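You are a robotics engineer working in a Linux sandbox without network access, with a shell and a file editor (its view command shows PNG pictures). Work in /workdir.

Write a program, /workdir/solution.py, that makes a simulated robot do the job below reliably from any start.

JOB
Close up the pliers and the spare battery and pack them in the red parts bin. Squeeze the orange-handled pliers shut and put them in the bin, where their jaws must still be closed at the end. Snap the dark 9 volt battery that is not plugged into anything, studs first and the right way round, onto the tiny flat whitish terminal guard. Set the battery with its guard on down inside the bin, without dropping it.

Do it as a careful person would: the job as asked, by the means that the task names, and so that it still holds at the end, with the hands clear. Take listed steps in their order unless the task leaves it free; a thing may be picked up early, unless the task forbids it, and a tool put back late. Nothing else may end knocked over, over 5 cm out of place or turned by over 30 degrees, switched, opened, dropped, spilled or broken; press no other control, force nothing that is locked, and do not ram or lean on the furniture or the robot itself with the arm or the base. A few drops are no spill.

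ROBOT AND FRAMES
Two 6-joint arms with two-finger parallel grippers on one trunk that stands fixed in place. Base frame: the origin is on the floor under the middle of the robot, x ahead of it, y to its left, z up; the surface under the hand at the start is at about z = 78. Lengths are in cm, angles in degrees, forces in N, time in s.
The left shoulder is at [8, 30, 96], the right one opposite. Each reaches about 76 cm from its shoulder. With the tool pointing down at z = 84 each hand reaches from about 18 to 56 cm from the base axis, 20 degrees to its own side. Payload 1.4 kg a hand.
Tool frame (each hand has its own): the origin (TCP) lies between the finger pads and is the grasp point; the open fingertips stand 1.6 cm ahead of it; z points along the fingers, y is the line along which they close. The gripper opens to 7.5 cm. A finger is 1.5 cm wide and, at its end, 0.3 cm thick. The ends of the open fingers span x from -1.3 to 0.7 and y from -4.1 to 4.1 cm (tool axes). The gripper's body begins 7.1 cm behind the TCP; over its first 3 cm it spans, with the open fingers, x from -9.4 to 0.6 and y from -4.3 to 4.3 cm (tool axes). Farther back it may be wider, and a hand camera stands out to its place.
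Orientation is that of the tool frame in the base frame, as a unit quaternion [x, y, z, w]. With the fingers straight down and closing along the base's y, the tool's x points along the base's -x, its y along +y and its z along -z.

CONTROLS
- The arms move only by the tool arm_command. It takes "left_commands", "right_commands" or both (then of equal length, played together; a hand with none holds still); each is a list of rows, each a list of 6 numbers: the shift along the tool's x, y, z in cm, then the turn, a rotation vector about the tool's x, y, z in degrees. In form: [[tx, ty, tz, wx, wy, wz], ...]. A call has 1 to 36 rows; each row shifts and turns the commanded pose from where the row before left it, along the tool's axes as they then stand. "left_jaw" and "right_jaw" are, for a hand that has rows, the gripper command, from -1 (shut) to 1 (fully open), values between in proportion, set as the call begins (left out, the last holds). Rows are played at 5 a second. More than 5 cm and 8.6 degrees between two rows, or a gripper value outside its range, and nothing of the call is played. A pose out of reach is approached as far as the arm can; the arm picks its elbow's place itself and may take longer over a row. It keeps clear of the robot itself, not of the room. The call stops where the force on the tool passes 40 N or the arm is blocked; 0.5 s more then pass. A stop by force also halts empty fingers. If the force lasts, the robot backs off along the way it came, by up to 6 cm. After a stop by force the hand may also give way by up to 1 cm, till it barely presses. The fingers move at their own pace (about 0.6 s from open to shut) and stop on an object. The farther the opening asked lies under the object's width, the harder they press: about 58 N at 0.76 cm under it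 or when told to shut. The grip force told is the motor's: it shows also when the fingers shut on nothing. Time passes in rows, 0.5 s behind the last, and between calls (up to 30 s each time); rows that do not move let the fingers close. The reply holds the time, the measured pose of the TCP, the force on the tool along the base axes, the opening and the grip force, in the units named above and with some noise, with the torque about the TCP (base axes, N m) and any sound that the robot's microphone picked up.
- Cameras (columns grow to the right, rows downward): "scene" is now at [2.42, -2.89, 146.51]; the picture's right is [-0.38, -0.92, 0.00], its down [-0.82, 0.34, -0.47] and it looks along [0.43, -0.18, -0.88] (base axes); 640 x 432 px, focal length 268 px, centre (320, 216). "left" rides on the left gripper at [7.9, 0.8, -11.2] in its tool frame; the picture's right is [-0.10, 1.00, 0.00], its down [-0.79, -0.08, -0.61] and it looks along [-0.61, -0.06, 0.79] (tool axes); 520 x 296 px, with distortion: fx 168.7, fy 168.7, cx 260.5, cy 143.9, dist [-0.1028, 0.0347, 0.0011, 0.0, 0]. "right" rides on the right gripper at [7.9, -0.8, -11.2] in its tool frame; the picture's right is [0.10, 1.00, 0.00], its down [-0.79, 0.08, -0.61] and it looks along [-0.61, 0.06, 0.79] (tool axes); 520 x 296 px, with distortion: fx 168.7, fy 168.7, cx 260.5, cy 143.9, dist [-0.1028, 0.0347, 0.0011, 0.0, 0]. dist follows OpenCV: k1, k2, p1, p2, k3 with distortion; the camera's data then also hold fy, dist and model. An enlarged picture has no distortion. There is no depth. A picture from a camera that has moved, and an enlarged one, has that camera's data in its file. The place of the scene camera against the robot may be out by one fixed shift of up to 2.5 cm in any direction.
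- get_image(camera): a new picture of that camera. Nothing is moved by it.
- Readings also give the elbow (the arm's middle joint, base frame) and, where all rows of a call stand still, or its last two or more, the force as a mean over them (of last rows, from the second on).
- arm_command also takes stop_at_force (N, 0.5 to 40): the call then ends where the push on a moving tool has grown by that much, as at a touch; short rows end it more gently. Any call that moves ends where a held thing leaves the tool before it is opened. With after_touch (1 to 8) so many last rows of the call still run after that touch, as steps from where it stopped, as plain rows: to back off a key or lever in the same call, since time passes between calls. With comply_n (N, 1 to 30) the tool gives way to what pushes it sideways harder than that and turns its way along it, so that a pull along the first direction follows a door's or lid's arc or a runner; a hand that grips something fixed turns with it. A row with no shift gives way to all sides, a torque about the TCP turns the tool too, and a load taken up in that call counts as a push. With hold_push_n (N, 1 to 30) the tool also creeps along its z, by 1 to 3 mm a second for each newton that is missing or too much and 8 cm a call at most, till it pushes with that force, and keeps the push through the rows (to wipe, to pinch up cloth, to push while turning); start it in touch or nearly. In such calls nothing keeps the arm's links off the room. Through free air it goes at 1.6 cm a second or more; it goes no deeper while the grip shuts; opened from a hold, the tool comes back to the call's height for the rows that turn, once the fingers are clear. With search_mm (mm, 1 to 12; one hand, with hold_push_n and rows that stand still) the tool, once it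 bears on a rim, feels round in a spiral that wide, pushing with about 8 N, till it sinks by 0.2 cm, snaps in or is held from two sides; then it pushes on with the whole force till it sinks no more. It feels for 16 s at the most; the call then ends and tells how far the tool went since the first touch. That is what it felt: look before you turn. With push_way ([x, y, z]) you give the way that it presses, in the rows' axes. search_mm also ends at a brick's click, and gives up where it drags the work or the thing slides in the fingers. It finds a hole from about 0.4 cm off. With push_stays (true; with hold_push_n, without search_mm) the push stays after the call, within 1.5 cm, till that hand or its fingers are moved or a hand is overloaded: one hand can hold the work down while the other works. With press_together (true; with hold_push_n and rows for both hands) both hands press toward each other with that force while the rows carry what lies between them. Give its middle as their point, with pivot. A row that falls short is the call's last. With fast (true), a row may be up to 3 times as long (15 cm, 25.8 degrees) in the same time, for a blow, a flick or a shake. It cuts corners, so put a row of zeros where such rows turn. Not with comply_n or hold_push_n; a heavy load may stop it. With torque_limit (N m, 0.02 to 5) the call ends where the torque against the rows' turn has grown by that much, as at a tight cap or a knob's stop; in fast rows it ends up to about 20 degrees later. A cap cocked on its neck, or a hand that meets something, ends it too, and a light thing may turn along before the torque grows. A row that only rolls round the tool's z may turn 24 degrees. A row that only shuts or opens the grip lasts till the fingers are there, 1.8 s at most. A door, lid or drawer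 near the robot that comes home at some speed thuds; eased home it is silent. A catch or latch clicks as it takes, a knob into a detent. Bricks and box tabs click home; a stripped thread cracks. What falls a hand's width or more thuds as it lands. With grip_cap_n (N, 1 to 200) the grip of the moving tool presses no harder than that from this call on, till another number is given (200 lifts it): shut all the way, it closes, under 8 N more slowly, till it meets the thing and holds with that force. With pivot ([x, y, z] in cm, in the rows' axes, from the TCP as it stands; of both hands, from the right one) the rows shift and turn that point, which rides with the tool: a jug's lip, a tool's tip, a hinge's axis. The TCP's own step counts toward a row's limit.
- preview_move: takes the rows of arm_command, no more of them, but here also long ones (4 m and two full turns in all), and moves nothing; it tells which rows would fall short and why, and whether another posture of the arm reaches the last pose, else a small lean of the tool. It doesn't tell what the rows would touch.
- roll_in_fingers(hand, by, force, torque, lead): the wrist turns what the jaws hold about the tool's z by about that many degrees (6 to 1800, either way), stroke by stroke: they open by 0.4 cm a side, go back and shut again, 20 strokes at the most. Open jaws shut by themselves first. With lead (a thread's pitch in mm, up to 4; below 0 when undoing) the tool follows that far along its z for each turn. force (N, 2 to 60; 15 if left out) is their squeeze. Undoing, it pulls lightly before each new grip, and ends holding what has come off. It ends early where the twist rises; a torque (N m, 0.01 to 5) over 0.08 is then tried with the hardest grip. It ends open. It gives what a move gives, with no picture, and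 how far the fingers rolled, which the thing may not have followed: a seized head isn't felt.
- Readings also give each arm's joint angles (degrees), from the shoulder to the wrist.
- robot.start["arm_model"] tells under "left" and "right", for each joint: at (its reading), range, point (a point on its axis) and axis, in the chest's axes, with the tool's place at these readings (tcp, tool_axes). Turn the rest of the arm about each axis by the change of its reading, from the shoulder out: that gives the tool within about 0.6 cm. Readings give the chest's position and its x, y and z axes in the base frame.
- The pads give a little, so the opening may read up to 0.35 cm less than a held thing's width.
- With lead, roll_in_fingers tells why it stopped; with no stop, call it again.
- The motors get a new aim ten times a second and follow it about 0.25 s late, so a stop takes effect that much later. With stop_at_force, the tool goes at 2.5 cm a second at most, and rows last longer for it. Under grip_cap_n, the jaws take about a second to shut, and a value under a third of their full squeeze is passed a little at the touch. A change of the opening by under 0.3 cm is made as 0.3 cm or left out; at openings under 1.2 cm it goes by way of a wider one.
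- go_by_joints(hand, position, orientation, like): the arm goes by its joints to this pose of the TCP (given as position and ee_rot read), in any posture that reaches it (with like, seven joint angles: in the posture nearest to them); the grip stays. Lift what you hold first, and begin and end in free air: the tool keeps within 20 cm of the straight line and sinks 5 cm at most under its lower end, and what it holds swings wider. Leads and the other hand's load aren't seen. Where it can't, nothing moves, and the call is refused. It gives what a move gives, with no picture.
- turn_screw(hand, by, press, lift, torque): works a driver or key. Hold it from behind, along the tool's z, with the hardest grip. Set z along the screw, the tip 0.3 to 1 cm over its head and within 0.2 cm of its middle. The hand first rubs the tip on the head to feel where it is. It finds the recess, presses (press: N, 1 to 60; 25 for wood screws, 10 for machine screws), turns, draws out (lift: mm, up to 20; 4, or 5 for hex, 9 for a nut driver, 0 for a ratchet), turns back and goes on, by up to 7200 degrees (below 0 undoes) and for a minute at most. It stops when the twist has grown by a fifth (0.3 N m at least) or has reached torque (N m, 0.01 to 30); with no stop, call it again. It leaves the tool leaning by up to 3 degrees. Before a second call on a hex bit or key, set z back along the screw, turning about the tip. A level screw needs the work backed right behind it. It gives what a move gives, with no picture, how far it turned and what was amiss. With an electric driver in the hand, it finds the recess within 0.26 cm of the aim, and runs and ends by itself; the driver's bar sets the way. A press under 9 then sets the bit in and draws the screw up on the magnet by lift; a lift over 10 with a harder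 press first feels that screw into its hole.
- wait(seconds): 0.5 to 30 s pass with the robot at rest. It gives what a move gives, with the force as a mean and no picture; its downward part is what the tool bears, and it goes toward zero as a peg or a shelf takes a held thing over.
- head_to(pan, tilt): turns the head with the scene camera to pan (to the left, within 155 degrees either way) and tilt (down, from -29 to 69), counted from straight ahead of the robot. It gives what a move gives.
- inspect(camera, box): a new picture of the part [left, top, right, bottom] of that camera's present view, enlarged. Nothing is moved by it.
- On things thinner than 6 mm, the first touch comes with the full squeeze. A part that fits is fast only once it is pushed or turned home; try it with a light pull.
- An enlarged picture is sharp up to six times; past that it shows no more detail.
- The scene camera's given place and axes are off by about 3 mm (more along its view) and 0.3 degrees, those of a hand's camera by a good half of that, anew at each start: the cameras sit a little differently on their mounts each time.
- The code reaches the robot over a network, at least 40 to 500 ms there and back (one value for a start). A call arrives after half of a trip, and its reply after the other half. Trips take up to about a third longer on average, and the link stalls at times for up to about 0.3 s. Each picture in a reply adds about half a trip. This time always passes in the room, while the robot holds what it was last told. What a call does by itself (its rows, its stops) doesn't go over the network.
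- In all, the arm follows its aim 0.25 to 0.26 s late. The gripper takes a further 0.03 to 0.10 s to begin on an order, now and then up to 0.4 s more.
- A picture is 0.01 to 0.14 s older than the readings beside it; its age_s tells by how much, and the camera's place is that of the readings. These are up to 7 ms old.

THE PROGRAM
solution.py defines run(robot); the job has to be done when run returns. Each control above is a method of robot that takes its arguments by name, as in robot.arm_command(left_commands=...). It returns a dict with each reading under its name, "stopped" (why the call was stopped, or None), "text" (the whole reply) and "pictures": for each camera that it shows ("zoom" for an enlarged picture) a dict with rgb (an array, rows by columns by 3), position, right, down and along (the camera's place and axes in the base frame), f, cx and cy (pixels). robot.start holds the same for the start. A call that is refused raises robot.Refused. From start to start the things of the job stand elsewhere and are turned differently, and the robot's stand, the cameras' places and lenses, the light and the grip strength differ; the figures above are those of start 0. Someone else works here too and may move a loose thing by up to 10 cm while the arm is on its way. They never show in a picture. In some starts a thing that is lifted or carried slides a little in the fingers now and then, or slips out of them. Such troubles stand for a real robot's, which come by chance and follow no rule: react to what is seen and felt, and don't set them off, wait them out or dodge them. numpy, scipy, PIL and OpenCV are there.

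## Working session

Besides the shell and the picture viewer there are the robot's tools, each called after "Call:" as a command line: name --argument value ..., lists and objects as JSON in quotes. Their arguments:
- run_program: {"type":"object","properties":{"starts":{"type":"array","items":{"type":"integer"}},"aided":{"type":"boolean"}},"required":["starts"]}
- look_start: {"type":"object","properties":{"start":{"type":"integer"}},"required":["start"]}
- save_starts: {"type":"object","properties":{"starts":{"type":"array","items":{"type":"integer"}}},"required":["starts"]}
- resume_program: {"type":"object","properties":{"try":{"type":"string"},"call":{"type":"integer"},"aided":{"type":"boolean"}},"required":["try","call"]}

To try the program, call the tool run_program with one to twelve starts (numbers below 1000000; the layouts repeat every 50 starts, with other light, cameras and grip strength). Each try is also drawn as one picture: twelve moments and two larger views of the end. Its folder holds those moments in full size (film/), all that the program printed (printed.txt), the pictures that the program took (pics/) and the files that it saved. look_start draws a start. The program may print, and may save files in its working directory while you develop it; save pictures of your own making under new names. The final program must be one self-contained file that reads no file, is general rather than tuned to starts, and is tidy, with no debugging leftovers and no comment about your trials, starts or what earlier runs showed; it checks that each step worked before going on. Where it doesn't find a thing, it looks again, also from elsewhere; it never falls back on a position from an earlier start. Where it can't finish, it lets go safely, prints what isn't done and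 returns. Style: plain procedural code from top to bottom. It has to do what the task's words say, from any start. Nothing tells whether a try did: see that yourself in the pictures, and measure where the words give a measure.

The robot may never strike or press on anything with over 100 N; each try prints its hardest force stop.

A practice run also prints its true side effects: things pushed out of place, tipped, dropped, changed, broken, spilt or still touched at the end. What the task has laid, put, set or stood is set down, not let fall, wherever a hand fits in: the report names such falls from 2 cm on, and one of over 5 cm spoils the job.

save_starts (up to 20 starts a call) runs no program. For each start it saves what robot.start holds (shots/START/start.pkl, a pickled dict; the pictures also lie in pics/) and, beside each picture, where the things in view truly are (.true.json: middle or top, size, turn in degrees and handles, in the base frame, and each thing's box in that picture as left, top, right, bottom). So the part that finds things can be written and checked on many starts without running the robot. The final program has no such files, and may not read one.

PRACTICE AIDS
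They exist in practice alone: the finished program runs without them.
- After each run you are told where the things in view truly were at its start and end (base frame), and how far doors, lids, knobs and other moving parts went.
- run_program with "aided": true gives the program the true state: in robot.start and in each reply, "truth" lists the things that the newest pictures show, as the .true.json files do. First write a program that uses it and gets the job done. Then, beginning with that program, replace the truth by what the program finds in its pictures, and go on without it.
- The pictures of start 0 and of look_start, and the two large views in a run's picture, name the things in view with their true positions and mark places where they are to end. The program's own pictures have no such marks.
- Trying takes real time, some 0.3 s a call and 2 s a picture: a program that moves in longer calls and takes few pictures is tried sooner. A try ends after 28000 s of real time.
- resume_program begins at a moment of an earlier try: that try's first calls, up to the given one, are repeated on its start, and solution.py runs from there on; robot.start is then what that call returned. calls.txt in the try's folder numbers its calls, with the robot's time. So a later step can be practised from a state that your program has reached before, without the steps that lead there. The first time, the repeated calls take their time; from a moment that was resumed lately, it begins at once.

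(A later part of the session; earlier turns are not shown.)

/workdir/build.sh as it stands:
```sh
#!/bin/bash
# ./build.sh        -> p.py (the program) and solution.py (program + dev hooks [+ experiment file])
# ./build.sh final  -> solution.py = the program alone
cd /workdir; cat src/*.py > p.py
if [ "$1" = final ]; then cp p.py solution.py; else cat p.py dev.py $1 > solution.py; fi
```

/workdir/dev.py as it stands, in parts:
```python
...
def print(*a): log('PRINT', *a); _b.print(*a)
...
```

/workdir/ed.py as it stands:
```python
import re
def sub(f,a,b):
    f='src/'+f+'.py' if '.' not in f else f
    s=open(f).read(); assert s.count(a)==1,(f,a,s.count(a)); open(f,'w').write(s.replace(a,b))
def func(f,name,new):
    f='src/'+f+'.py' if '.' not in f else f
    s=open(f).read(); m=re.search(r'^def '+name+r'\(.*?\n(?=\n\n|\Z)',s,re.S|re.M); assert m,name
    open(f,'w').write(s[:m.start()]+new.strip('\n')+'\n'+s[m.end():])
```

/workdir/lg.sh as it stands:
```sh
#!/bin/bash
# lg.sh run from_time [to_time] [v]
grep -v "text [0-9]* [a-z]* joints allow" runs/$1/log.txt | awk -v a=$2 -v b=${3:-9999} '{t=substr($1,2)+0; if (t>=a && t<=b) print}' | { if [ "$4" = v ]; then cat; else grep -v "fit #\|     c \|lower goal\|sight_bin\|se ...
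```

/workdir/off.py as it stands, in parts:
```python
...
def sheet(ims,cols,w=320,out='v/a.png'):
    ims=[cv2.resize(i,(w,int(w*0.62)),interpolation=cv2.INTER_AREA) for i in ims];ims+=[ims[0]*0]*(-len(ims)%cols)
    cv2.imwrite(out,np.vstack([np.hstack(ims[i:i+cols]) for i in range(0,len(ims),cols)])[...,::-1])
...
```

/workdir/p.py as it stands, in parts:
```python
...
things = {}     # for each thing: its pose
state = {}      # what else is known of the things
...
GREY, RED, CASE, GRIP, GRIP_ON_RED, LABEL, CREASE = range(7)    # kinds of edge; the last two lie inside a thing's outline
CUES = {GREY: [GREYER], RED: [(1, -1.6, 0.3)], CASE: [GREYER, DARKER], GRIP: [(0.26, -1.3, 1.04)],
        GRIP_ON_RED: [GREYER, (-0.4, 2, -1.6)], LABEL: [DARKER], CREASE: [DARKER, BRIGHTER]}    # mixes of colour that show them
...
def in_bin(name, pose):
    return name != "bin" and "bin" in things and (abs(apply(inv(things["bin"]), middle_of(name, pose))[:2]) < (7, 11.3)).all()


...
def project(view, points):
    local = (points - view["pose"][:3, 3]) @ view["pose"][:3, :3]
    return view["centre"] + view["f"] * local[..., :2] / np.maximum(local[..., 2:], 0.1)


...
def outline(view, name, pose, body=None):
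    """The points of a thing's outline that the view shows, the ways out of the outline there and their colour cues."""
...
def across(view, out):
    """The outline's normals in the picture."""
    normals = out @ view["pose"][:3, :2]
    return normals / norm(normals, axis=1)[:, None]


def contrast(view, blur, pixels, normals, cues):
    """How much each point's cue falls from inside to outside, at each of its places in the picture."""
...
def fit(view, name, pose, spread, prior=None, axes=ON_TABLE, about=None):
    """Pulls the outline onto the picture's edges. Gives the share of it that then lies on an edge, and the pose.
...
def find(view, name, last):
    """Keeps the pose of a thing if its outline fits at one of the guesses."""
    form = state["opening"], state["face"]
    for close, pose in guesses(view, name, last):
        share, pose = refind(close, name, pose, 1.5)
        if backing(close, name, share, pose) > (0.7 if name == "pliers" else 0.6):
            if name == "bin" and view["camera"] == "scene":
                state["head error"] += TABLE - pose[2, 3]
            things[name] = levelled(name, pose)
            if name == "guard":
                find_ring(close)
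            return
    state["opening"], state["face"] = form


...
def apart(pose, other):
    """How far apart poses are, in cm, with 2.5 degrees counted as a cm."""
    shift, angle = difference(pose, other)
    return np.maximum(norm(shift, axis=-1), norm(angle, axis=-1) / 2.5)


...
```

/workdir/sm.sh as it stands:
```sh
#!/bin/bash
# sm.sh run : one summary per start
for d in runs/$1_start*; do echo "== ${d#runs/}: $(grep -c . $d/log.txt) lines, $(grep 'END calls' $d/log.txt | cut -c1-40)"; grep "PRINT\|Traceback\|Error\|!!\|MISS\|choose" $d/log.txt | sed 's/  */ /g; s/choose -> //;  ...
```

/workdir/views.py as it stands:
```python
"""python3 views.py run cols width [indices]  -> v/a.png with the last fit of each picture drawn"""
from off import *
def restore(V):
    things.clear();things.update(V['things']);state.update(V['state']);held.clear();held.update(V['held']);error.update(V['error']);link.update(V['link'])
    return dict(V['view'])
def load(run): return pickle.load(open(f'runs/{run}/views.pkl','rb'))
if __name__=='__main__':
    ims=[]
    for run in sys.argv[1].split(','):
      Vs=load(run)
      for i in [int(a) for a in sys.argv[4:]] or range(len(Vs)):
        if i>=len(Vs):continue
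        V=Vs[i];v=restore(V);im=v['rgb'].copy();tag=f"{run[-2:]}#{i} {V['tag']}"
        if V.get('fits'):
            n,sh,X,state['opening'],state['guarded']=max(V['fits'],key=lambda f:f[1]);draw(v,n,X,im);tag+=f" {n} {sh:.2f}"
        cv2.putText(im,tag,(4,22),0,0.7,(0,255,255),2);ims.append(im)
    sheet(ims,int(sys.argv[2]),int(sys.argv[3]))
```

```bash
cd /workdir && cat > t41.py <<'EOF'
from views import *
ims=[]
for a in sys.argv[1:]:
    run,i=a.split(':');V=load(run.replace('_','_start'))[int(i)];v=restore(V)
    n,sh,X,state['opening'],state['guarded']=max(V['fits'],key=lambda f:f[1])
    things.pop(n,None)
    P,out,cues=outline(v,n,X);N=across(v,out);tr=np.linspace(-8,8,33)
    f=contrast(v,1.2,project(v,P)[:,None]+N[:,None]*tr[:,None],N,cues)
    im=cv2.resize(v['rgb'],None,fx=1.4,fy=1.4)
    for u,row in zip(project(v,P)*1.4,f):
        ok=abs(tr[row.argmax()])<4; strong=row.max()>0.03
        cv2.circle(im,(int(u[0]),int(u[1])),2,(0,255,0) if ok and strong else (0,0,255) if not strong else (255,255,255),-1)
    cv2.putText(im,f"{a} {n} {sh:.2f}",(4,22),0,0.7,(0,255,255),2);ims.append(im)
sheet(ims,2,800)
EOF
python3 - <<'EOF'
from views import *
for s in (61,53,52,71):
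    print(s,[(i,V['fits'][0][0],round(max(f[1] for f in V['fits']),2)) for i,V in enumerate(load(f'030_start{s}')[:8]) if V.get('fits')])
EOF
python3 t41.py 030_61:3 030_53:3 030_52:3 030_71:3
```

```text
61 [(1, 'bin', np.float64(0.9)), (3, 'pliers', np.float64(0.68)), (4, 'battery', np.float64(0.46)), (5, 'battery', np.float64(0.93)), (6, 'guard', np.float64(1.0)), (7, 'bin', np.float64(0.95))]
53 [(1, 'bin', np.float64(0.89)), (3, 'pliers', np.float64(0.72)), (4, 'battery', np.float64(0.92)), (5, 'guard', np.float64(1.0)), (6, 'bin', np.float64(0.92)), (7, 'bin', np.float64(0.99))]
52 [(1, 'bin', np.float64(0.92)), (3, 'pliers', np.float64(0.79)), (4, 'battery', np.float64(0.94)), (5, 'guard', np.float64(1.0)), (6, 'bin', np.float64(1.0)), (7, 'bin', np.float64(1.0))]
71 [(1, 'bin', np.float64(0.89)), (3, 'pliers', np.float64(0.79)), (4, 'battery', np.float64(0.94)), (5, 'guard', np.float64(1.0)), (6, 'bin', np.float64(0.92)), (7, 'bin', np.float64(1.0))]
```

View /workdir/v/a.png

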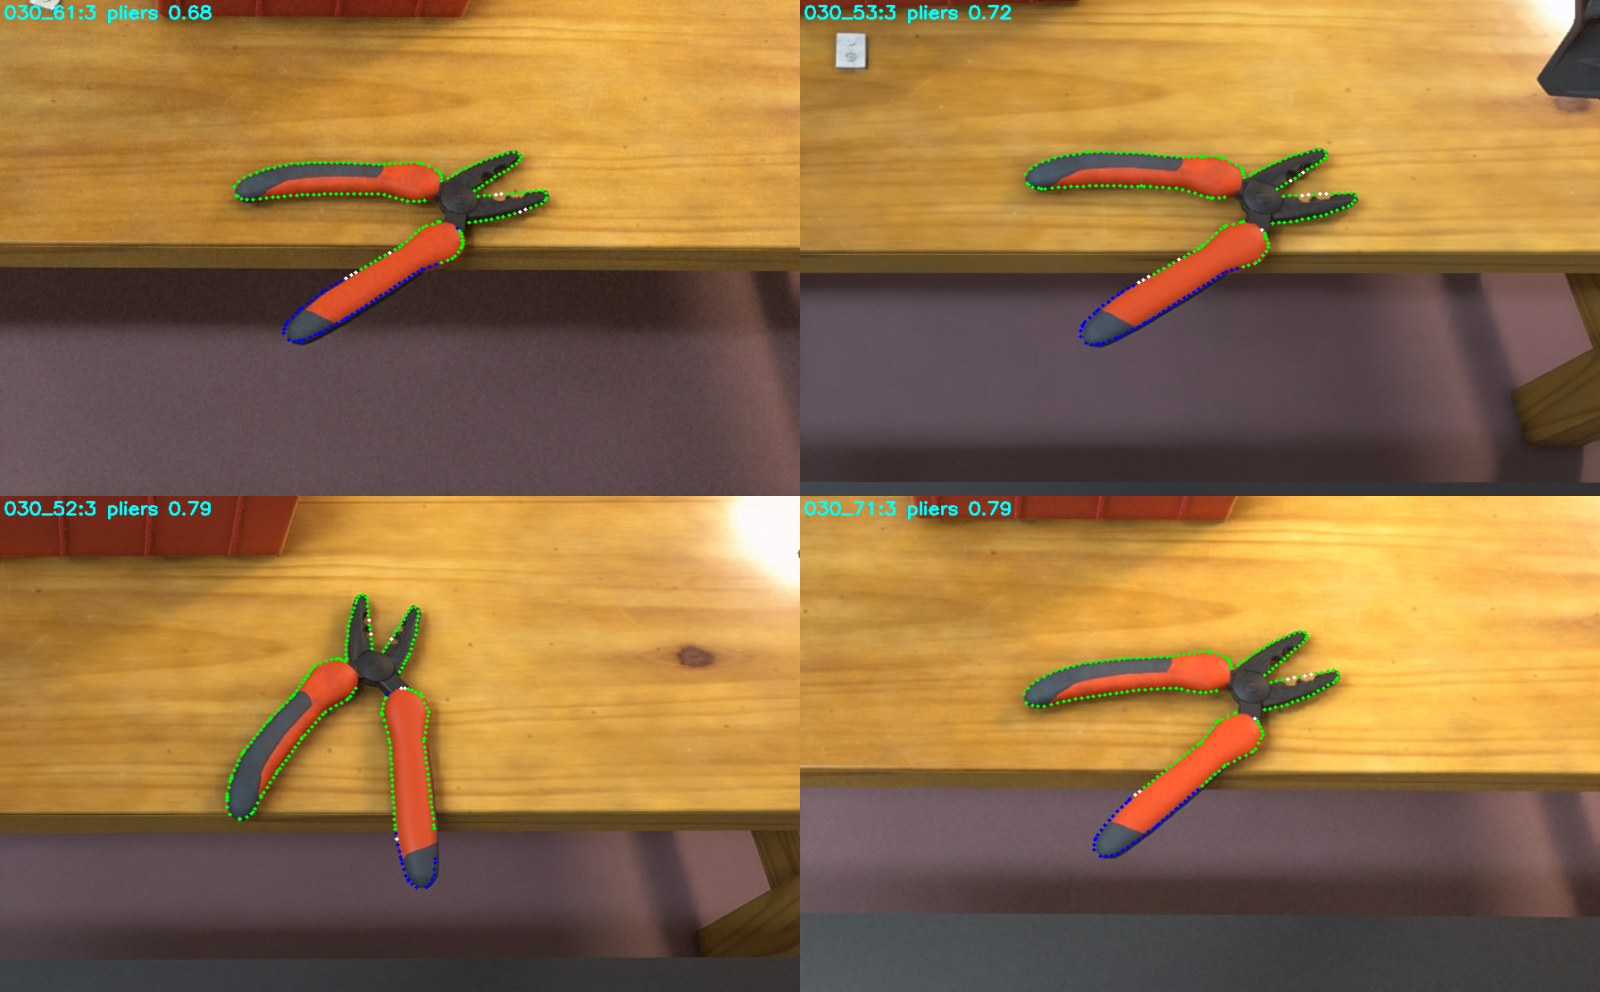

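```bash
cd /workdir && cat > t42.py <<'EOF'
from views import *
import glob
R=[]
for run in sorted(glob.glob('runs/030*')+glob.glob('runs/029*')):
    for i,V in enumerate(load(run[5:])):
        F=[f for f in V.get('fits',[]) if f[0]=='pliers']
        if not F: continue
        n,sh,X,op,g=max(F,key=lambda f:f[1])
        if len(F)<3: continue
        out=[]
        for cue in ([(0.26,-1.3,1.04)],[(0.26,-1.3,1.04),(0.09,0,-0.09)]):
            CUES[GRIP]=cue;v=restore(V);state['opening']=op
            s,Y=fit(v,'pliers',X,(1,1,0.3,0.2,0.2,4));out+=[s,Y]
        R.append((sh,out[0],out[2],apart(out[1],out[3]),V['tag']=='scene',in_bin('pliers',X)))
R=np.array(R,float);np.set_printoptions(precision=2)
for sc in (1,0):
  for lo,hi in ((0.55,1.1),(0,0.55)):
    m=(R[:,4]==sc)&(R[:,0]>lo)&(R[:,0]<=hi)&(R[:,5]==0)
    if m.any():print('scene' if sc else 'hand',lo,m.sum(),'old',np.percentile(R[m,1],[0,10,50,100]),'new',np.percentile(R[m,2],[0,10,50,100]),'moved',np.percentile(R[m,3],[50,100]))
EOF
python3 t42.py
```

```text
scene 0.55 18 old [0.69 0.77 0.88 0.94] new [0.8  0.81 0.89 0.95] moved [0.   0.01]
hand 0.55 42 old [0.74 0.87 0.95 0.99] new [0.74 0.88 0.96 0.99] moved [0.   0.01]
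hand 0 6 old [0.07 0.11 0.2  0.39] new [0.07 0.12 0.2  0.39] moved [0.   0.02]
```

```bash
cd /workdir && cat > /tmp/e6.py <<'EOF'
import sys; sys.path.insert(0,'/workdir')
from ed import *
sub('a_shapes','GRIP: [(0.26, -1.3, 1.04)],','GRIP: [(0.26, -1.3, 1.04), (0.09, 0, -0.09)],')
sub('c_sight','> (0.7 if name == "pliers" else 0.6):','> {"bin": 0.6, "pliers": 0.68, "battery": 0.6, "guard": 0.75}[name]:')
EOF
python3 /tmp/e6.py; ./build.sh
```

```text
(no output)
```

Call:
run_program --starts '[2,3,4,7,9,10,11,13,15,16,17,18]' --aided true

```text
start 2: the program ran to its end; ended at 975 s after 821 calls; force stops 0; side effects: none; picture: runs/031_start2/film.png
truly, at the start (base frame, cm): pliers handle middle [31.4, -19.4, 78.9], turned to 30.0 degrees (shut 0.0, open 30.0); orange combination pliers middle [34.8, -15.1, 78.9], turned -32.0 degrees; battery terminal guard middle [48.8, 21.9, 78.3], turned -33.0 degrees; spare 9 volt battery middle [53.0, 25.0, 80.3], turned -90.0 degrees; short red wire middle [59.5, -21.6, 78.2], turned -116.0 degrees; cream surface socket middle [69.9, 35.8, 80.0], turned -84.0 degrees; red parts bin middle [55.0, -2.0, 84.2], turned 0.0 degrees; light blue cable middle [72.6, -30.9, 78.8]; white cable middle [75.4, -35.0, 79.2]; white triple switch middle [71.9, 9.1, 79.2], turned -93.0 degrees; dark blue cable middle [80.2, -36.0, 78.3]; clear-handled screwdriver middle [73.4, -0.5, 78.8], turned 17.0 degrees; tall blue housing middle [61.5, 68.5, 81.2], turned -104.0 degrees
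truly, at the end (base frame, cm): pliers handle middle [55.7, -1.1, 79.3], turned to -0.0 degrees (shut 0.0, open 30.0); orange combination pliers middle [58.3, -2.9, 79.3], turned -86.0 degrees; spare 9 volt battery middle [52.8, -9.4, 81.1], turned 180.0 degrees; cream surface socket middle [69.9, 35.8, 80.0], turned -84.0 degrees; light blue cable middle [72.6, -30.9, 78.8]; tall blue housing middle [61.5, 68.5, 81.2], turned -104.0 degrees; white cable middle [75.4, -35.0, 79.2]
truly, parts that move: pliers handle turns from 0 (shut) to 30 (open) degrees: 30 at the start, -0 to 30 on the way, -0 at the end; white switch first rocker turns from -7 (shut) to 7 (open) degrees: -7 at the start, -7 to -7 on the way, -7 at the end; white switch third rocker turns from -7 (shut) to 7 (open) degrees: 7 at the start, 7 to 7 on the way, 7 at the end; white switch second rocker turns from -7 (shut) to 7 (open) degrees: 7 at the start, 7 to 7 on the way, 7 at the end
Trouble: the bin has been moved.
Done.

start 3: the program ran to its end; ended at 686 s after 501 calls; force stops 0; side effects: none; picture: runs/031_start3/film.png
truly, at the start (base frame, cm): pliers handle middle [31.3, -22.8, 78.9], turned to 30.0 degrees (shut 0.0, open 30.0); orange combination pliers middle [36.8, -23.0, 78.9], turned -86.0 degrees; battery terminal guard middle [48.4, -1.7, 78.3], turned 179.0 degrees; spare 9 volt battery middle [58.0, 15.0, 80.3], turned -90.0 degrees; short red wire middle [64.5, -31.6, 78.2], turned -116.0 degrees; red parts bin middle [59.6, -6.5, 84.2], turned 3.0 degrees; cream surface socket middle [74.9, 25.8, 80.0], turned -84.0 degrees; tall blue housing middle [66.5, 58.5, 81.2], turned -104.0 degrees; light blue cable middle [77.6, -40.9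, 78.8]; white cable middle [80.4, -45.0, 79.2]
truly, at the end (base frame, cm): pliers handle middle [60.5, -4.2, 79.3], turned to 0.0 degrees (shut 0.0, open 30.0); orange combination pliers middle [63.0, -6.1, 79.3], turned -89.0 degrees; battery terminal guard middle [57.8, -13.0, 78.7], turned -87.0 degrees; short red wire middle [64.5, -31.6, 78.2], turned -116.0 degrees; tall blue housing middle [66.5, 58.5, 81.2], turned -104.0 degrees; red parts bin middle [59.6, -6.2, 84.2], turned 3.0 degrees
truly, parts that move: pliers handle turns from 0 (shut) to 30 (open) degrees: 30 at the start, -0 to 30 on the way, 0 at the end; white switch third rocker turns from -7 (shut) to 7 (open) degrees: 7 at the start, 7 to 7 on the way, 7 at the end; white switch second rocker turns from -7 (shut) to 7 (open) degrees: 7 at the start, 7 to 7 on the way, 7 at the end; white switch first rocker turns from -7 (shut) to 7 (open) degrees: -7 at the start, -7 to -7 on the way, -7 at the end
Done.

start 4: the program ran to its end; ended at 1593 s after 932 calls; force stops 0; side effects: none; picture: runs/031_start4/film.png
truly, at the start (base frame, cm): pliers handle middle [37.8, -23.0, 78.9], turned to 30.0 degrees (shut 0.0, open 30.0); orange combination pliers middle [42.8, -25.1, 78.9], turned -108.0 degrees; battery terminal guard middle [46.6, -2.2, 78.3], turned -14.0 degrees; spare 9 volt battery middle [58.0, 15.0, 80.3], turned -90.0 degrees; red parts bin middle [59.6, -13.8, 84.2], turned 0.0 degrees; cream surface socket middle [74.9, 25.8, 80.0], turned -84.0 degrees; tall blue housing middle [66.5, 58.5, 81.2], turned -104.0 degrees; light blue cable middle [77.6, -40.9, 78.8]; clear-handled screwdriver middle [78.4, -10.5, 78.8], turned 17.0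 degrees; white cable middle [80.4, -45.0, 79.2]
truly, at the end (base frame, cm): pliers handle middle [59.5, -12.2, 79.3], turned to 0.0 degrees (shut 0.0, open 30.0); orange combination pliers middle [62.1, -14.0, 79.3], turned -86.0 degrees; battery terminal guard middle [45.3, 0.6, 78.3], turned -30.0 degrees; spare 9 volt battery middle [58.0, 15.0, 80.3], turned -90.0 degrees; red parts bin middle [59.6, -13.8, 84.2], turned 0.0 degrees; tall blue housing middle [66.5, 58.5, 81.2], turned -104.0 degrees
truly, parts that move: pliers handle turns from 0 (shut) to 30 (open) degrees: 30 at the start, -0 to 30 on the way, 0 at the end; white switch third rocker turns from -7 (shut) to 7 (open) degrees: 7 at the start, 7 to 7 on the way, 7 at the end; white switch second rocker turns from -7 (shut) to 7 (open) degrees: 7 at the start, 7 to 7 on the way, 7 at the end; white switch first rocker turns from -7 (shut) to 7 (open) degrees: -7 at the start, -7 to -7 on the way, -7 at the end; white switch third return screw turns from 0 (shut) to 540 (open) degrees: 0 at the start, 0 to 0 on the way, 0 at the end
Trouble: no hand has room to move the battery.
Trouble: no hand has room to move the battery.
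Trouble: no hand has room to move the battery.
Trouble: no hand has room to move the battery.
Trouble: no hand has room to move the battery.
Trouble: no hand has room to move the battery.
Trouble: no hand has room to move the battery.
Trouble: no hand has room to move the battery.
Trouble: no hand has room to move the battery.
Trouble: no hand has room to move the battery.
Trouble: no hand has room to move the battery.
Trouble: no hand has room to move the battery.
Trouble: no hand has room to move the battery.
Trouble: no hand has room to move the battery.
Trouble: no hand has room to move the battery.
Trouble: no hand has room to move the battery.
Trouble: no hand has room to move the battery.
Trouble: no hand has room to move the battery.
Trouble: no hand has room to move the battery.
Not done: the guard is not on the battery; the battery is not packed.

start 7: the program ran to its end; ended at 359 s after 351 calls; force stops 0; side effects: none; picture: runs/031_start7/film.png
truly, at the start (base frame, cm): pliers handle middle [33.9, -15.1, 78.9], turned to 30.0 degrees (shut 0.0, open 30.0); orange combination pliers middle [39.0, -17.2, 78.9], turned -106.0 degrees; battery terminal guard middle [44.0, 10.8, 78.3], turned -63.0 degrees; spare 9 volt battery middle [53.0, 20.0, 80.3], turned -90.0 degrees; short red wire middle [59.5, -26.6, 78.2], turned -116.0 degrees; red parts bin middle [55.0, -7.0, 84.2], turned 0.0 degrees; cream surface socket middle [69.9, 30.8, 80.0], turned -84.0 degrees; light blue cable middle [72.6, -35.9, 78.8]; white cable middle [75.4, -40.0, 79.2]; clear-handled screwdriver middle [73.4, -5.5, 78.8], turned 17.0 degrees; tall blue housing middle [61.5, 63.5, 81.2], turned -104.0 degrees; white triple switch middle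 [71.9, 4.1, 79.2], turned -93.0 degrees; dark blue cable middle [80.2, -41.0, 78.3]; white switch first rocker middle [73.9, 4.0, 80.4], turned to -7.0 degrees (shut -7.0, open 7.0)
truly, at the end (base frame, cm): pliers handle middle [55.7, -5.2, 79.3], turned to 0.0 degrees (shut 0.0, open 30.0); orange combination pliers middle [58.3, -7.1, 79.3], turned -88.0 degrees; battery terminal guard middle [51.5, -13.2, 78.7], turned 92.0 degrees; cream surface socket middle [69.9, 30.8, 80.0], turned -84.0 degrees; red parts bin middle [55.0, -7.0, 84.2], turned 0.0 degrees; tall blue housing middle [61.5, 63.5, 81.2], turned -104.0 degrees; light blue cable middle [72.6, -35.9, 78.8]; white cable middle [75.4, -40.0, 79.2]
truly, parts that move: pliers handle turns from 0 (shut) to 30 (open) degrees: 30 at the start, -0 to 30 on the way, 0 at the end; white switch first rocker turns from -7 (shut) to 7 (open) degrees: -7 at the start, -7 to -7 on the way, -7 at the end; white switch second rocker turns from -7 (shut) to 7 (open) degrees: 7 at the start, 7 to 7 on the way, 7 at the end; white switch third rocker turns from -7 (shut) to 7 (open) degrees: 7 at the start, 7 to 7 on the way, 7 at the end
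Done.

start 9: the program ran to its end; ended at 494 s after 431 calls; force stops 0; side effects: none; picture: runs/031_start9/film.png
truly, at the start (base frame, cm): pliers handle middle [32.4, -23.4, 78.9], turned to 30.0 degrees (shut 0.0, open 30.0); orange combination pliers middle [35.7, -19.0, 78.9], turned -30.0 degrees; battery terminal guard middle [38.2, 7.2, 78.3], turned -5.0 degrees; spare 9 volt battery middle [53.0, 20.0, 80.3], turned -90.0 degrees; short red wire middle [59.5, -26.6, 78.2], turned -116.0 degrees; red parts bin middle [55.0, -7.0, 84.2], turned 0.0 degrees; cream surface socket middle [69.9, 30.8, 80.0], turned -84.0 degrees; light blue cable middle [72.6, -35.9, 78.8]; white cable middle [75.4, -40.0, 79.2]; clear-handled screwdriver middle [73.4, -5.5, 78.8], turned 17.0 degrees; tall blue housing middle [61.5, 63.5, 81.2], turned -104.0 degrees; white triple switch middle [71.9, 4.1, 79.2], turned -93.0 degrees; dark blue cable middle [80.2, -41.0, 78.3]
truly, at the end (base frame, cm): pliers handle middle [53.7, -6.4, 79.3], turned to 0.0 degrees (shut 0.0, open 30.0); orange combination pliers middle [56.4, -8.0, 79.3], turned -82.0 degrees; battery terminal guard middle [50.8, -14.6, 78.7], turned 179.0 degrees; spare 9 volt battery middle [50.8, -14.6, 81.1], turned -180.0 degrees; cream surface socket middle [69.9, 30.8, 80.0], turned -84.0 degrees; red parts bin middle [54.9, -7.2, 84.2], turned 0.0 degrees; tall blue housing middle [61.5, 63.5, 81.2], turned -104.0 degrees; light blue cable middle [72.6, -35.9, 78.8]; white cable middle [75.4, -40.0, 79.2]
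truly, parts that move: pliers handle turns from 0 (shut) to 30 (open) degrees: 30 at the start, -0 to 30 on the way, 0 at the end; earth terminal screw turns from 0 (shut) to 540 (open) degrees: 0 at the start, 0 to 0 on the way, 0 at the end; white switch first rocker turns from -7 (shut) to 7 (open) degrees: -7 at the start, -7 to -7 on the way, -7 at the end; white switch third rocker turns from -7 (shut) to 7 (open) degrees: 7 at the start, 7 to 7 on the way, 7 at the end; white switch second rocker turns from -7 (shut) to 7 (open) degrees: 7 at the start, 7 to 7 on the way, 7 at the end
Done.

start 10: the program ran to its end; ended at 534 s after 484 calls; force stops 0; side effects: none; picture: runs/031_start10/film.png
truly, at the start (base frame, cm): pliers handle middle [34.1, -20.5, 78.9], turned to 30.0 degrees (shut 0.0, open 30.0); orange combination pliers middle [38.4, -23.9, 78.9], turned -122.0 degrees; battery terminal guard middle [41.5, 14.8, 78.3], turned 60.0 degrees; spare 9 volt battery middle [58.0, 20.0, 80.3], turned -90.0 degrees; short red wire middle [64.5, -26.6, 78.2], turned -116.0 degrees; red parts bin middle [60.0, -7.0, 84.2], turned 0.0 degrees; cream surface socket middle [74.9, 30.8, 80.0], turned -84.0 degrees; light blue cable middle [77.6, -35.9, 78.8]; white cable middle [80.4, -40.0, 79.2]; clear-handled screwdriver middle [78.4, -5.5, 78.8], turned 17.0 degrees; tall blue housing middle [66.5, 63.5, 81.2], turned -104.0 degrees
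truly, at the end (base frame, cm): pliers handle middle [61.3, -5.0, 79.3], turned to 0.0 degrees (shut 0.0, open 30.0); orange combination pliers middle [63.7, -7.1, 79.3], turned -92.0 degrees; battery terminal guard middle [57.4, -14.6, 78.7], turned -96.0 degrees; spare 9 volt battery middle [57.4, -14.6, 81.1], turned -95.0 degrees; red parts bin middle [60.0, -7.0, 84.2], turned 0.0 degrees; tall blue housing middle [66.5, 63.5, 81.2], turned -104.0 degrees; cream surface socket middle [74.9, 30.8, 80.0], turned -84.0 degrees
truly, parts that move: pliers handle turns from 0 (shut) to 30 (open) degrees: 30 at the start, -0 to 30 on the way, 0 at the end; white switch first rocker turns from -7 (shut) to 7 (open) degrees: -7 at the start, -7 to -7 on the way, -7 at the end; white switch second rocker turns from -7 (shut) to 7 (open) degrees: 7 at the start, 7 to 7 on the way, 7 at the end; white switch third rocker turns from -7 (shut) to 7 (open) degrees: 7 at the start, 7 to 7 on the way, 7 at the end
Done.

start 11: the program ran to its end; ended at 1202 s after 923 calls; force stops 0; side effects: none; picture: runs/031_start11/film.png
truly, at the start (base frame, cm): pliers handle middle [35.7, -11.6, 78.9], turned to 30.0 degrees (shut 0.0, open 30.0); orange combination pliers middle [41.2, -11.4, 78.9], turned -82.0 degrees; battery terminal guard middle [60.1, 12.5, 78.3], turned 157.0 degrees; spare 9 volt battery middle [63.0, 20.0, 80.3], turned -90.0 degrees; red parts bin middle [65.0, -7.0, 84.2], turned 0.0 degrees; cream surface socket middle [79.9, 30.8, 80.0], turned -84.0 degrees; light blue cable middle [82.6, -35.9, 78.8]
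truly, at the end (base frame, cm): orange combination pliers middle [68.3, -7.9, 79.3], turned -99.0 degrees; spare 9 volt battery middle [61.5, -14.8, 81.1], turned 92.0 degrees
truly, parts that move: pliers handle turns from 0 (shut) to 30 (open) degrees: 30 at the start, -0 to 30 on the way, 0 at the end; white switch first rocker turns from -7 (shut) to 7 (open) degrees: -7 at the start, -7 to -7 on the way, -7 at the end; white switch second rocker turns from -7 (shut) to 7 (open) degrees: 7 at the start, 7 to 7 on the way, 7 at the end; white switch third rocker turns from -7 (shut) to 7 (open) degrees: 7 at the start, 7 to 7 on the way, 7 at the end
Trouble: the right hand was held up.
Trouble: the guard cannot be seen under the battery.
Trouble: the battery cannot be seen in the expected place.
Done.

start 13: the program ran to its end; ended at 485 s after 491 calls; force stops 0; side effects: none; picture: runs/031_start13/film.png
truly, at the start (base frame, cm): pliers handle middle [33.1, -18.4, 78.9], turned to 30.0 degrees (shut 0.0, open 30.0); orange combination pliers middle [38.4, -17.1, 78.9], turned -70.0 degrees; battery terminal guard middle [42.5, 7.8, 78.3], turned 4.0 degrees; spare 9 volt battery middle [53.0, 15.0, 80.3], turned -90.0 degrees; short red wire middle [59.5, -31.6, 78.2], turned -116.0 degrees; red parts bin middle [55.0, -12.0, 84.2], turned 0.0 degrees; cream surface socket middle [69.9, 25.8, 80.0], turned -84.0 degrees; light blue cable middle [72.6, -40.9, 78.8]; clear-handled screwdriver middle [73.4, -10.5, 78.8], turned 17.0 degrees; tall blue housing middle [61.5, 58.5, 81.2], turned -104.0 degrees; white cable middle [75.4, -45.0, 79.2]; single-stripped blue lead middle [76.2, -8.0, 78.2], turned 179.0 degrees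; white switch third rocker middle [70.0, -0.8, 80.4], turned to 7.0 degrees (shut -7.0, open 7.0); white switch second rocker middle [71.9, -0.9, 80.4], turned to 7.0 degrees (shut -7.0, open 7.0); white triple switch middle [71.9, -0.9, 79.2], turned -93.0 degrees; dark blue cable middle [80.2, -46.0, 78.3]
truly, at the end (base frame, cm): pliers handle middle [55.4, -11.2, 79.3], turned to 0.0 degrees (shut 0.0, open 30.0); orange combination pliers middle [58.1, -12.8, 79.3], turned -83.0 degrees; battery terminal guard middle [51.2, -16.0, 78.7], turned 90.0 degrees; spare 9 volt battery middle [51.2, -16.0, 81.1], turned 91.0 degrees; short red wire middle [59.5, -31.6, 78.2], turned -116.0 degrees; red parts bin middle [54.9, -12.0, 84.2], turned 0.0 degrees; tall blue housing middle [61.5, 58.5, 81.2], turned -104.0 degrees; cream surface socket middle [69.9, 25.8, 80.0], turned -84.0 degrees; light blue cable middle [72.6, -40.9, 78.8]; white cable middle [75.4, -45.0, 79.2]
truly, parts that move: pliers handle turns from 0 (shut) to 30 (open) degrees: 30 at the start, -0 to 30 on the way, 0 at the end; white switch third rocker turns from -7 (shut) to 7 (open) degrees: 7 at the start, 7 to 7 on the way, 7 at the end; white switch second rocker turns from -7 (shut) to 7 (open) degrees: 7 at the start, 7 to 7 on the way, 7 at the end; white switch first rocker turns from -7 (shut) to 7 (open) degrees: -7 at the start, -7 to -7 on the way, -7 at the end
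Trouble: the guard cannot be seen under the battery.
Done.

start 15: the program ran to its end; ended at 575 s after 486 calls; force stops 0; side effects: none; picture: runs/031_start15/film.png
truly, at the start (base frame, cm): pliers handle middle [28.5, -13.6, 78.9], turned to 30.0 degrees (shut 0.0, open 30.0); orange combination pliers middle [32.0, -17.8, 78.9], turned -135.0 degrees; battery terminal guard middle [44.5, 12.1, 78.3], turned 9.0 degrees; spare 9 volt battery middle [48.0, 20.0, 80.3], turned -90.0 degrees; short red wire middle [54.5, -26.6, 78.2], turned -116.0 degrees; red parts bin middle [50.0, -7.0, 84.2], turned 0.0 degrees; cream surface socket middle [64.9, 30.8, 80.0], turned -84.0 degrees; light blue cable middle [67.6, -35.9, 78.8]; white cable middle [70.4, -40.0, 79.2]; clear-handled screwdriver middle [68.4, -5.5, 78.8], turned 17.0 degrees; tall blue housing middle [56.5, 63.5, 81.2], turned -104.0 degrees; dark blue cable middle [75.2, -41.0, 78.3]; white triple switch middle [66.9, 4.1, 79.2], turned -93.0 degrees; white switch first rocker middle [68.9, 4.0, 80.4], turned to -7.0 degrees (shut -7.0, open 7.0); single-stripped blue lead middle [71.2, -3.0, 78.2], turned 179.0 degrees; white triple socket middle [81.3, 34.8, 80.0], turned -97.0 degrees
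truly, at the end (base frame, cm): pliers handle middle [48.5, -5.6, 79.3], turned to 0.0 degrees (shut 0.0, open 30.0); orange combination pliers middle [51.1, -7.5, 79.3], turned -88.0 degrees; battery terminal guard middle [53.9, -15.0, 78.7], turned -70.0 degrees; spare 9 volt battery middle [53.9, -15.0, 81.1], turned -72.0 degrees; cream surface socket middle [64.9, 30.8, 80.0], turned -84.0 degrees; tall blue housing middle [56.5, 63.5, 81.2], turned -104.0 degrees; light blue cable middle [67.6, -35.9, 78.8]; red parts bin middle [50.0, -7.0, 84.2], turned 0.0 degrees; white cable middle [70.4, -40.0, 79.2]; dark blue cable middle [75.2, -41.0, 78.3]
truly, parts that move: pliers handle turns from 0 (shut) to 30 (open) degrees: 30 at the start, -0 to 30 on the way, 0 at the end; white switch first rocker turns from -7 (shut) to 7 (open) degrees: -7 at the start, -7 to -7 on the way, -7 at the end; white switch third rocker turns from -7 (shut) to 7 (open) degrees: 7 at the start, 7 to 7 on the way, 7 at the end; white switch second rocker turns from -7 (shut) to 7 (open) degrees: 7 at the start, 7 to 7 on the way, 7 at the end
Done.

start 16: the program ran to its end; ended at 609 s after 609 calls; force stops 0; side effects: none; picture: runs/031_start16/film.png
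truly, at the start (base frame, cm): pliers handle middle [27.2, -17.1, 78.9], turned to 30.0 degrees (shut 0.0, open 30.0); orange combination pliers middle [31.4, -13.5, 78.9], turned -43.0 degrees; battery terminal guard middle [34.0, 9.9, 78.3], turned 1.0 degrees; spare 9 volt battery middle [48.0, 20.0, 80.3], turned -90.0 degrees; short red wire middle [54.5, -26.6, 78.2], turned -116.0 degrees; red parts bin middle [50.0, -7.0, 84.2], turned 0.0 degrees; cream surface socket middle [64.9, 30.8, 80.0], turned -84.0 degrees; light blue cable middle [67.6, -35.9, 78.8]; white cable middle [70.4, -40.0, 79.2]; clear-handled screwdriver middle [68.4, -5.5, 78.8], turned 17.0 degrees; white switch third rocker middle [65.0, 4.2, 80.4], turned to 7.0 degrees (shut -7.0, open 7.0); tall blue housing middle [56.5, 63.5, 81.2], turned -104.0 degrees; dark blue cable middle [75.2, -41.0, 78.3]; white switch second rocker middle [66.9, 4.1, 80.4], turned to 7.0 degrees (shut -7.0, open 7.0); white triple switch middle [66.9, 4.1, 79.2], turned -93.0 degrees; white switch first rocker middle [68.9, 4.0, 80.4], turned to -7.0 degrees (shut -7.0, open 7.0)
truly, at the end (base frame, cm): pliers handle middle [48.4, -5.8, 79.3], turned to 0.0 degrees (shut 0.0, open 30.0); orange combination pliers middle [51.1, -7.6, 79.3], turned -86.0 degrees; battery terminal guard middle [46.0, -14.1, 78.7], turned -91.0 degrees; spare 9 volt battery middle [46.0, -14.1, 81.1], turned -90.0 degrees; cream surface socket middle [64.9, 30.8, 80.0], turned -84.0 degrees; light blue cable middle [67.6, -35.9, 78.8]; tall blue housing middle [56.5, 63.5, 81.2], turned -104.0 degrees; red parts bin middle [50.0, -7.0, 84.2], turned 0.0 degrees; white cable middle [70.4, -40.0, 79.2]; dark blue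 cable middle [75.2, -41.0, 78.3]
truly, parts that move: pliers handle turns from 0 (shut) to 30 (open) degrees: 30 at the start, -0 to 30 on the way, 0 at the end; white switch third rocker turns from -7 (shut) to 7 (open) degrees: 7 at the start, 7 to 7 on the way, 7 at the end; white switch second rocker turns from -7 (shut) to 7 (open) degrees: 7 at the start, 7 to 7 on the way, 7 at the end; white switch first rocker turns from -7 (shut) to 7 (open) degrees: -7 at the start, -7 to -7 on the way, -7 at the end; live terminal screw turns from 0 (shut) to 540 (open) degrees: 0 at the start, 0 to 0 on the way, 0 at the end
Trouble: the pliers cannot be seen in the expected place.
Done.

start 17: the program ran to its end; ended at 505 s after 479 calls; force stops 0; side effects: none; picture: runs/031_start17/film.png
truly, at the start (base frame, cm): pliers handle middle [29.0, -10.7, 78.9], turned to 30.0 degrees (shut 0.0, open 30.0); orange combination pliers middle [34.3, -11.9, 78.9], turned -96.0 degrees; battery terminal guard middle [38.1, 3.5, 78.3], turned 115.0 degrees; spare 9 volt battery middle [53.0, 20.0, 80.3], turned -90.0 degrees; short red wire middle [59.5, -26.6, 78.2], turned -116.0 degrees; red parts bin middle [55.0, -7.0, 84.2], turned 0.0 degrees; cream surface socket middle [69.9, 30.8, 80.0], turned -84.0 degrees; light blue cable middle [72.6, -35.9, 78.8]; white cable middle [75.4, -40.0, 79.2]; tall blue housing middle [61.5, 63.5, 81.2], turned -104.0 degrees; white triple switch middle [71.9, 4.1, 79.2], turned -93.0 degrees; dark blue cable middle [80.2, -41.0, 78.3]; white switch first rocker middle [73.9, 4.0, 80.4], turned to -7.0 degrees (shut -7.0, open 7.0)
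truly, at the end (base frame, cm): pliers handle middle [55.3, -5.4, 79.3], turned to 0.0 degrees (shut 0.0, open 30.0); orange combination pliers middle [57.9, -7.3, 79.3], turned -88.0 degrees; battery terminal guard middle [51.6, -13.2, 78.7], turned 3.0 degrees; spare 9 volt battery middle [51.6, -13.2, 81.1], turned 2.0 degrees; cream surface socket middle [69.9, 30.8, 80.0], turned -84.0 degrees; tall blue housing middle [61.5, 63.5, 81.2], turned -104.0 degrees; red parts bin middle [55.0, -7.0, 84.2], turned 0.0 degrees; light blue cable middle [72.6, -35.9, 78.8]; white cable middle [75.4, -40.0, 79.2]
truly, parts that move: pliers handle turns from 0 (shut) to 30 (open) degrees: 30 at the start, -0 to 30 on the way, 0 at the end; white switch first rocker turns from -7 (shut) to 7 (open) degrees: -7 at the start, -7 to -7 on the way, -7 at the end; white switch second rocker turns from -7 (shut) to 7 (open) degrees: 7 at the start, 7 to 7 on the way, 7 at the end; white switch third rocker turns from -7 (shut) to 7 (open) degrees: 7 at the start, 7 to 7 on the way, 7 at the end
Trouble: the pliers cannot be seen in the expected place.
Trouble: the battery cannot be seen in the expected place.
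Done.

start 18: the program ran to its end; ended at 502 s after 411 calls; force stops 0; side effects: none; picture: runs/031_start18/film.png
truly, at the start (base frame, cm): pliers handle middle [29.9, -13.3, 78.9], turned to 30.0 degrees (shut 0.0, open 30.0); orange combination pliers middle [35.3, -14.1, 78.9], turned -93.0 degrees; battery terminal guard middle [39.6, 14.5, 78.3], turned -145.0 degrees; spare 9 volt battery middle [53.0, 20.0, 80.3], turned -90.0 degrees; short red wire middle [59.5, -26.6, 78.2], turned -116.0 degrees; cream surface socket middle [69.9, 30.8, 80.0], turned -84.0 degrees; red parts bin middle [54.1, -3.7, 84.2], turned -6.0 degrees; light blue cable middle [72.6, -35.9, 78.8]; white cable middle [75.4, -40.0, 79.2]; tall blue housing middle [61.5, 63.5, 81.2], turned -104.0 degrees; white triple switch middle [71.9, 4.1, 79.2], turned -93.0 degrees; dark blue cable middle [80.2, -41.0, 78.3]; white switch first rocker middle [73.9, 4.0, 80.4], turned to -7.0 degrees (shut -7.0, open 7.0)
truly, at the end (base frame, cm): pliers handle middle [54.5, -1.8, 79.3], turned to 0.0 degrees (shut 0.0, open 30.0); orange combination pliers middle [56.7, -4.1, 79.3], turned -97.0 degrees; battery terminal guard middle [51.2, -10.2, 78.7], turned 83.0 degrees; spare 9 volt battery middle [51.2, -10.2, 81.1], turned 84.0 degrees; cream surface socket middle [69.9, 30.8, 80.0], turned -84.0 degrees; tall blue housing middle [61.5, 63.5, 81.2], turned -104.0 degrees; light blue cable middle [72.6, -35.9, 78.8]; red parts bin middle [54.1, -3.7, 84.2], turned -6.0 degrees; white cable middle [75.4, -40.0, 79.2]
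truly, parts that move: pliers handle turns from 0 (shut) to 30 (open) degrees: 30 at the start, -0 to 30 on the way, 0 at the end; white switch first rocker turns from -7 (shut) to 7 (open) degrees: -7 at the start, -7 to -7 on the way, -7 at the end; white switch third rocker turns from -7 (shut) to 7 (open) degrees: 7 at the start, 7 to 7 on the way, 7 at the end; white switch second rocker turns from -7 (shut) to 7 (open) degrees: 7 at the start, 7 to 7 on the way, 7 at the end
Done.
```

```bash
cd /workdir; W=120 ./sm.sh 031 | grep -v "width" | uniq -f2 | grep -v "no hand"; W=190 ./lg.sh 031_start4 130 330 | grep -v route | head -30
```

```text
== 031_start10: 512 lines, [534] END calls 484 real 754 cpu 68 {'he
[325] MISS [-0.19 0.07] offset [0 0] drift [0. 0.]
[343] MISS [-0.16 0.18] offset [0 0] drift [-0.09 0.03]
[350] MISS [ 0.07 -0.01] offset [0 0] drift [-0.17 0.12]
[352] !! arm_command 333 None snap
[534] PRINT Done.
== 031_start11: 845 lines, [1202] END calls 923 real 1524 cpu 121 {
[156] PRINT Trouble: the right hand was held up.
[486] PRINT Trouble: the guard cannot be seen under the battery.
[686] MISS [-0.04 0.03] offset [0 0] drift [0. 0.]
[689] !! arm_command 552 None snap
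[774] PRINT Trouble: the battery cannot be seen in the expected place.
[1202] PRINT Done.
== 031_start13: 490 lines, [485] END calls 491 real 709 cpu 52 {'he
[290] MISS [-0.27 0.21] offset [0 0] drift [0. 0.]
[292] PRINT Trouble: the guard cannot be seen under the battery.
[328] MISS [-0.2 0.2] offset [0 0] drift [0. 0.]
[341] MISS [ 0.08 -0.03] offset [0 0] drift [-0.1 0.1]
[343] !! arm_command 360 None snap
[485] PRINT Done.
== 031_start15: 526 lines, [574] END calls 486 real 812 cpu 72 {'he
[342] MISS [ 0.11 -0.03] offset [0 0] drift [0. 0.]
[362] MISS [-0.24 0.17] offset [0 0] drift [ 0.05 -0.02]
[369] MISS [ 0.1 -0.05] offset [0 0] drift [-0.07 0.07]
[373] !! arm_command 332 None snap
[574] PRINT Done.
== 031_start16: 599 lines, [609] END calls 609 real 843 cpu 70 {'he
[74] PRINT Trouble: the pliers cannot be seen in the expected place.
[442] MISS [ 0.03 -0.1 ] offset [0 0] drift [0. 0.]
[444] !! arm_command 451 None snap
[609] PRINT Done.
== 031_start17: 474 lines, [505] END calls 479 real 724 cpu 69 {'he
[26] PRINT Trouble: the pliers cannot be seen in the expected place.
[324] !! arm_command 320 None snap
[385] PRINT Trouble: the battery cannot be seen in the expected place.
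[505] PRINT Done.
== 031_start18: 403 lines, [501] END calls 411 real 697 cpu 44 {'he
[306] MISS [-0.15 0.24] offset [0 0] drift [0. 0.]
[334] MISS [ 0.08 -0.08] offset [0 0] drift [-0.08 0.12]
[336] !! arm_command 286 None snap
[501] PRINT Done.
== 031_start2: 931 lines, [975] END calls 821 real 1329 cpu 75 {'h
[318] MISS [0.13 0.19] offset [0 0] drift [0. 0.]
[333] MISS [-0.25 -0.04] offset [0 0] drift [0.07 0.09]
[343] MISS [0.14 0.19] offset [0 0] drift [-0.06 0.07]
[360] MISS [-0.22 -0.28] offset [0 0] drift [0.01 0.17]
[431] MISS [ 0.3 -0.01] offset [0 0] drift [-0.1 0.03]
[453] MISS [0.11 0.2 ] offset [0 0] drift [0.05 0.02]
[465] MISS [-0.09 0.04] offset [0 0] drift [0.1 0.12]
[511] MISS [-0.19 -0.11] offset [0.1 0. ] drift [0.06 0.14]
[534] MISS [-0.05 -0.2 ] offset [0.1 0. ] drift [-0.04 0.09]
[554] MISS [0.25 0.19] offset [0.1 0. ] drift [-0.06 -0.01]
[566] MISS [-0.18 -0.14] offset [0.1 0. ] drift [0.06 0.08]
[634] MISS [-0.27 -0.12] offset [-0.05 0.09] drift [-0.03 0.01]
[643] MISS [0.1 0.26] offset [-0.05 0.09] drift [-0.17 -0.05]
[666] MISS [0.11 0.26] offset [-0.05 0.09] drift [-0.12 0.08]
[679] MISS [-0.06 -0.28] offset [-0.05 0.09] drift [-0.06 0.21]
[746] MISS [0.09 0.05] offset [-0.05 -0.09] drift [-0.09 0.07]
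[758] MISS [-0.04 -0.09] offset [-0.05 -0.09] drift [-0.04 0.1 ]
[761] !! arm_command 658 None snap
[838] PRINT Trouble: the bin has been moved.
[975] PRINT Done.
== 031_start3: 550 lines, [685] END calls 501 real 866 cpu 88 {'he
[405] MISS [-0.1 0.27] offset [0 0] drift [0. 0.]
[430] MISS [ 0.03 -0. ] offset [0 0] drift [-0.05 0.13]
[432] !! arm_command 332 None snap
[685] PRINT Done.
== 031_start4: 1425 lines, [1592] END calls 932 real 1878 cpu 362 {
[1592] PRINT Not done: the guard is not on the battery; the battery is not packed.
== 031_start7: 324 lines, [359] END calls 351 real 546 cpu 35 {'he
[222] MISS [0.03 0.01] offset [0 0] drift [0. 0.]
[224] !! arm_command 230 None snap
[359] PRINT Done.
== 031_start9: 423 lines, [494] END calls 431 real 703 cpu 54 {'he
[303] MISS [-0.01 -0.03] offset [0 0] drift [0. 0.]
[305] !! arm_command 277 None snap
[494] PRINT Done.
[177] check_grip -> slid 4.87 gap 6.42 in tool [-5.38 0.27 2.63] now [ 61.75 -21.25 82.64] y-85.7 t15.6 TRUE [62.4, -15.8, 83.4] y-87.0 t25 pivot [61.3, -19.9, 84.9] open -0.0
[177] choose -> pliers right width 6.42 grip z [-0.12 0.01 -0.99] goal [ 61.47 -19.33 78.67] y-86.0 t11.6 final True
[191] check_grip -> slid 3.03 gap 6.32 in tool [-5.75 0.32 2.08] now [ 62.17 -21.84 90.63] y-77.6 t31.2 TRUE [61.6, -16.4, 90.6] y-82.0 t41 pivot [61.0, -20.3, 92.6] open -0.0
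[191] choose -> pliers right width 6.32 grip z [-0.34 0.03 -0.94] goal [ 60.97 -19.7 79.46] y-88.1 t8.8 final True
[197] check_grip -> slid 0.36 gap 6.32 in tool [-6.05 0.3 2.08] now [ 61.33 -22.13 87.38] y-86.6 t13.5 TRUE [62.0, -16.7, 89.0] y-89.0 t24 pivot [60.8, -20.8, 90.3] open -0.0
[226] check_grip -> slid 0.07 gap 6.3 in tool [-6.06 0.29 2.09] now [ 60.88 -19.92 83.12] y-88.3 t8.7 TRUE [61.7, -14.3, 84.7] y-89.0 t23 pivot [60.5, -18.3, 86.3] open -0.0
[253] lower -> right height -0.78 off [-0.08 0.02 -0.77] [-0.13 0.11 -0.06] F [-0.5, -0.6, -1.2]
[279] find -> bin [ 59.5 -15. 78. ] y-0.5 t0.0 share 0.90 open 0 head -1.12 TRUE [59.6, -13.8, 84.2] y0.0 t0
[279] find -> pliers None share 0.00 open 0 head -1.12 TRUE [62.1, -14.0, 79.3] y-86.0 t0 pivot [61.2, -18.3, 79.3] open 0.0
[279] find -> battery [57.71 13.7 82.65] y-88.9 t180.0 share 0.77 open 0 head -1.12 TRUE [58.0, 15.0, 80.3] y-90.0 t0
[279] find -> guard [46.15 -3.46 78. ] y-13.9 t0.0 share 1.00 open 0 head -1.12 TRUE [46.6, -2.2, 78.3] y-14.0 t0
[290] look_out -> right [ 54.69 -25.19 96.64] shown 292
[290] find -> pliers None share 0.35 open 0 head -1.12 TRUE [62.1, -14.0, 79.3] y-86.0 t0 pivot [61.2, -18.3, 79.3] open 0.0
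[306] look_out -> right [ 51. -31.38 94.41] shown 353
[306] find -> pliers None share 0.37 open 0 head -1.12 TRUE [62.1, -14.0, 79.3] y-86.0 t0 pivot [61.2, -18.3, 79.3] open 0.0
[328] look_out -> right [ 42.91 -26.38 97.82] shown 229
[328] find -> pliers [ 61.05 -19.15 78.4 ] y-87.4 t0.0 share 0.88 open 0 head -1.12 TRUE [62.1, -14.0, 79.3] y-86.0 t0 pivot [61.2, -18.3, 79.3] open 0.0
```

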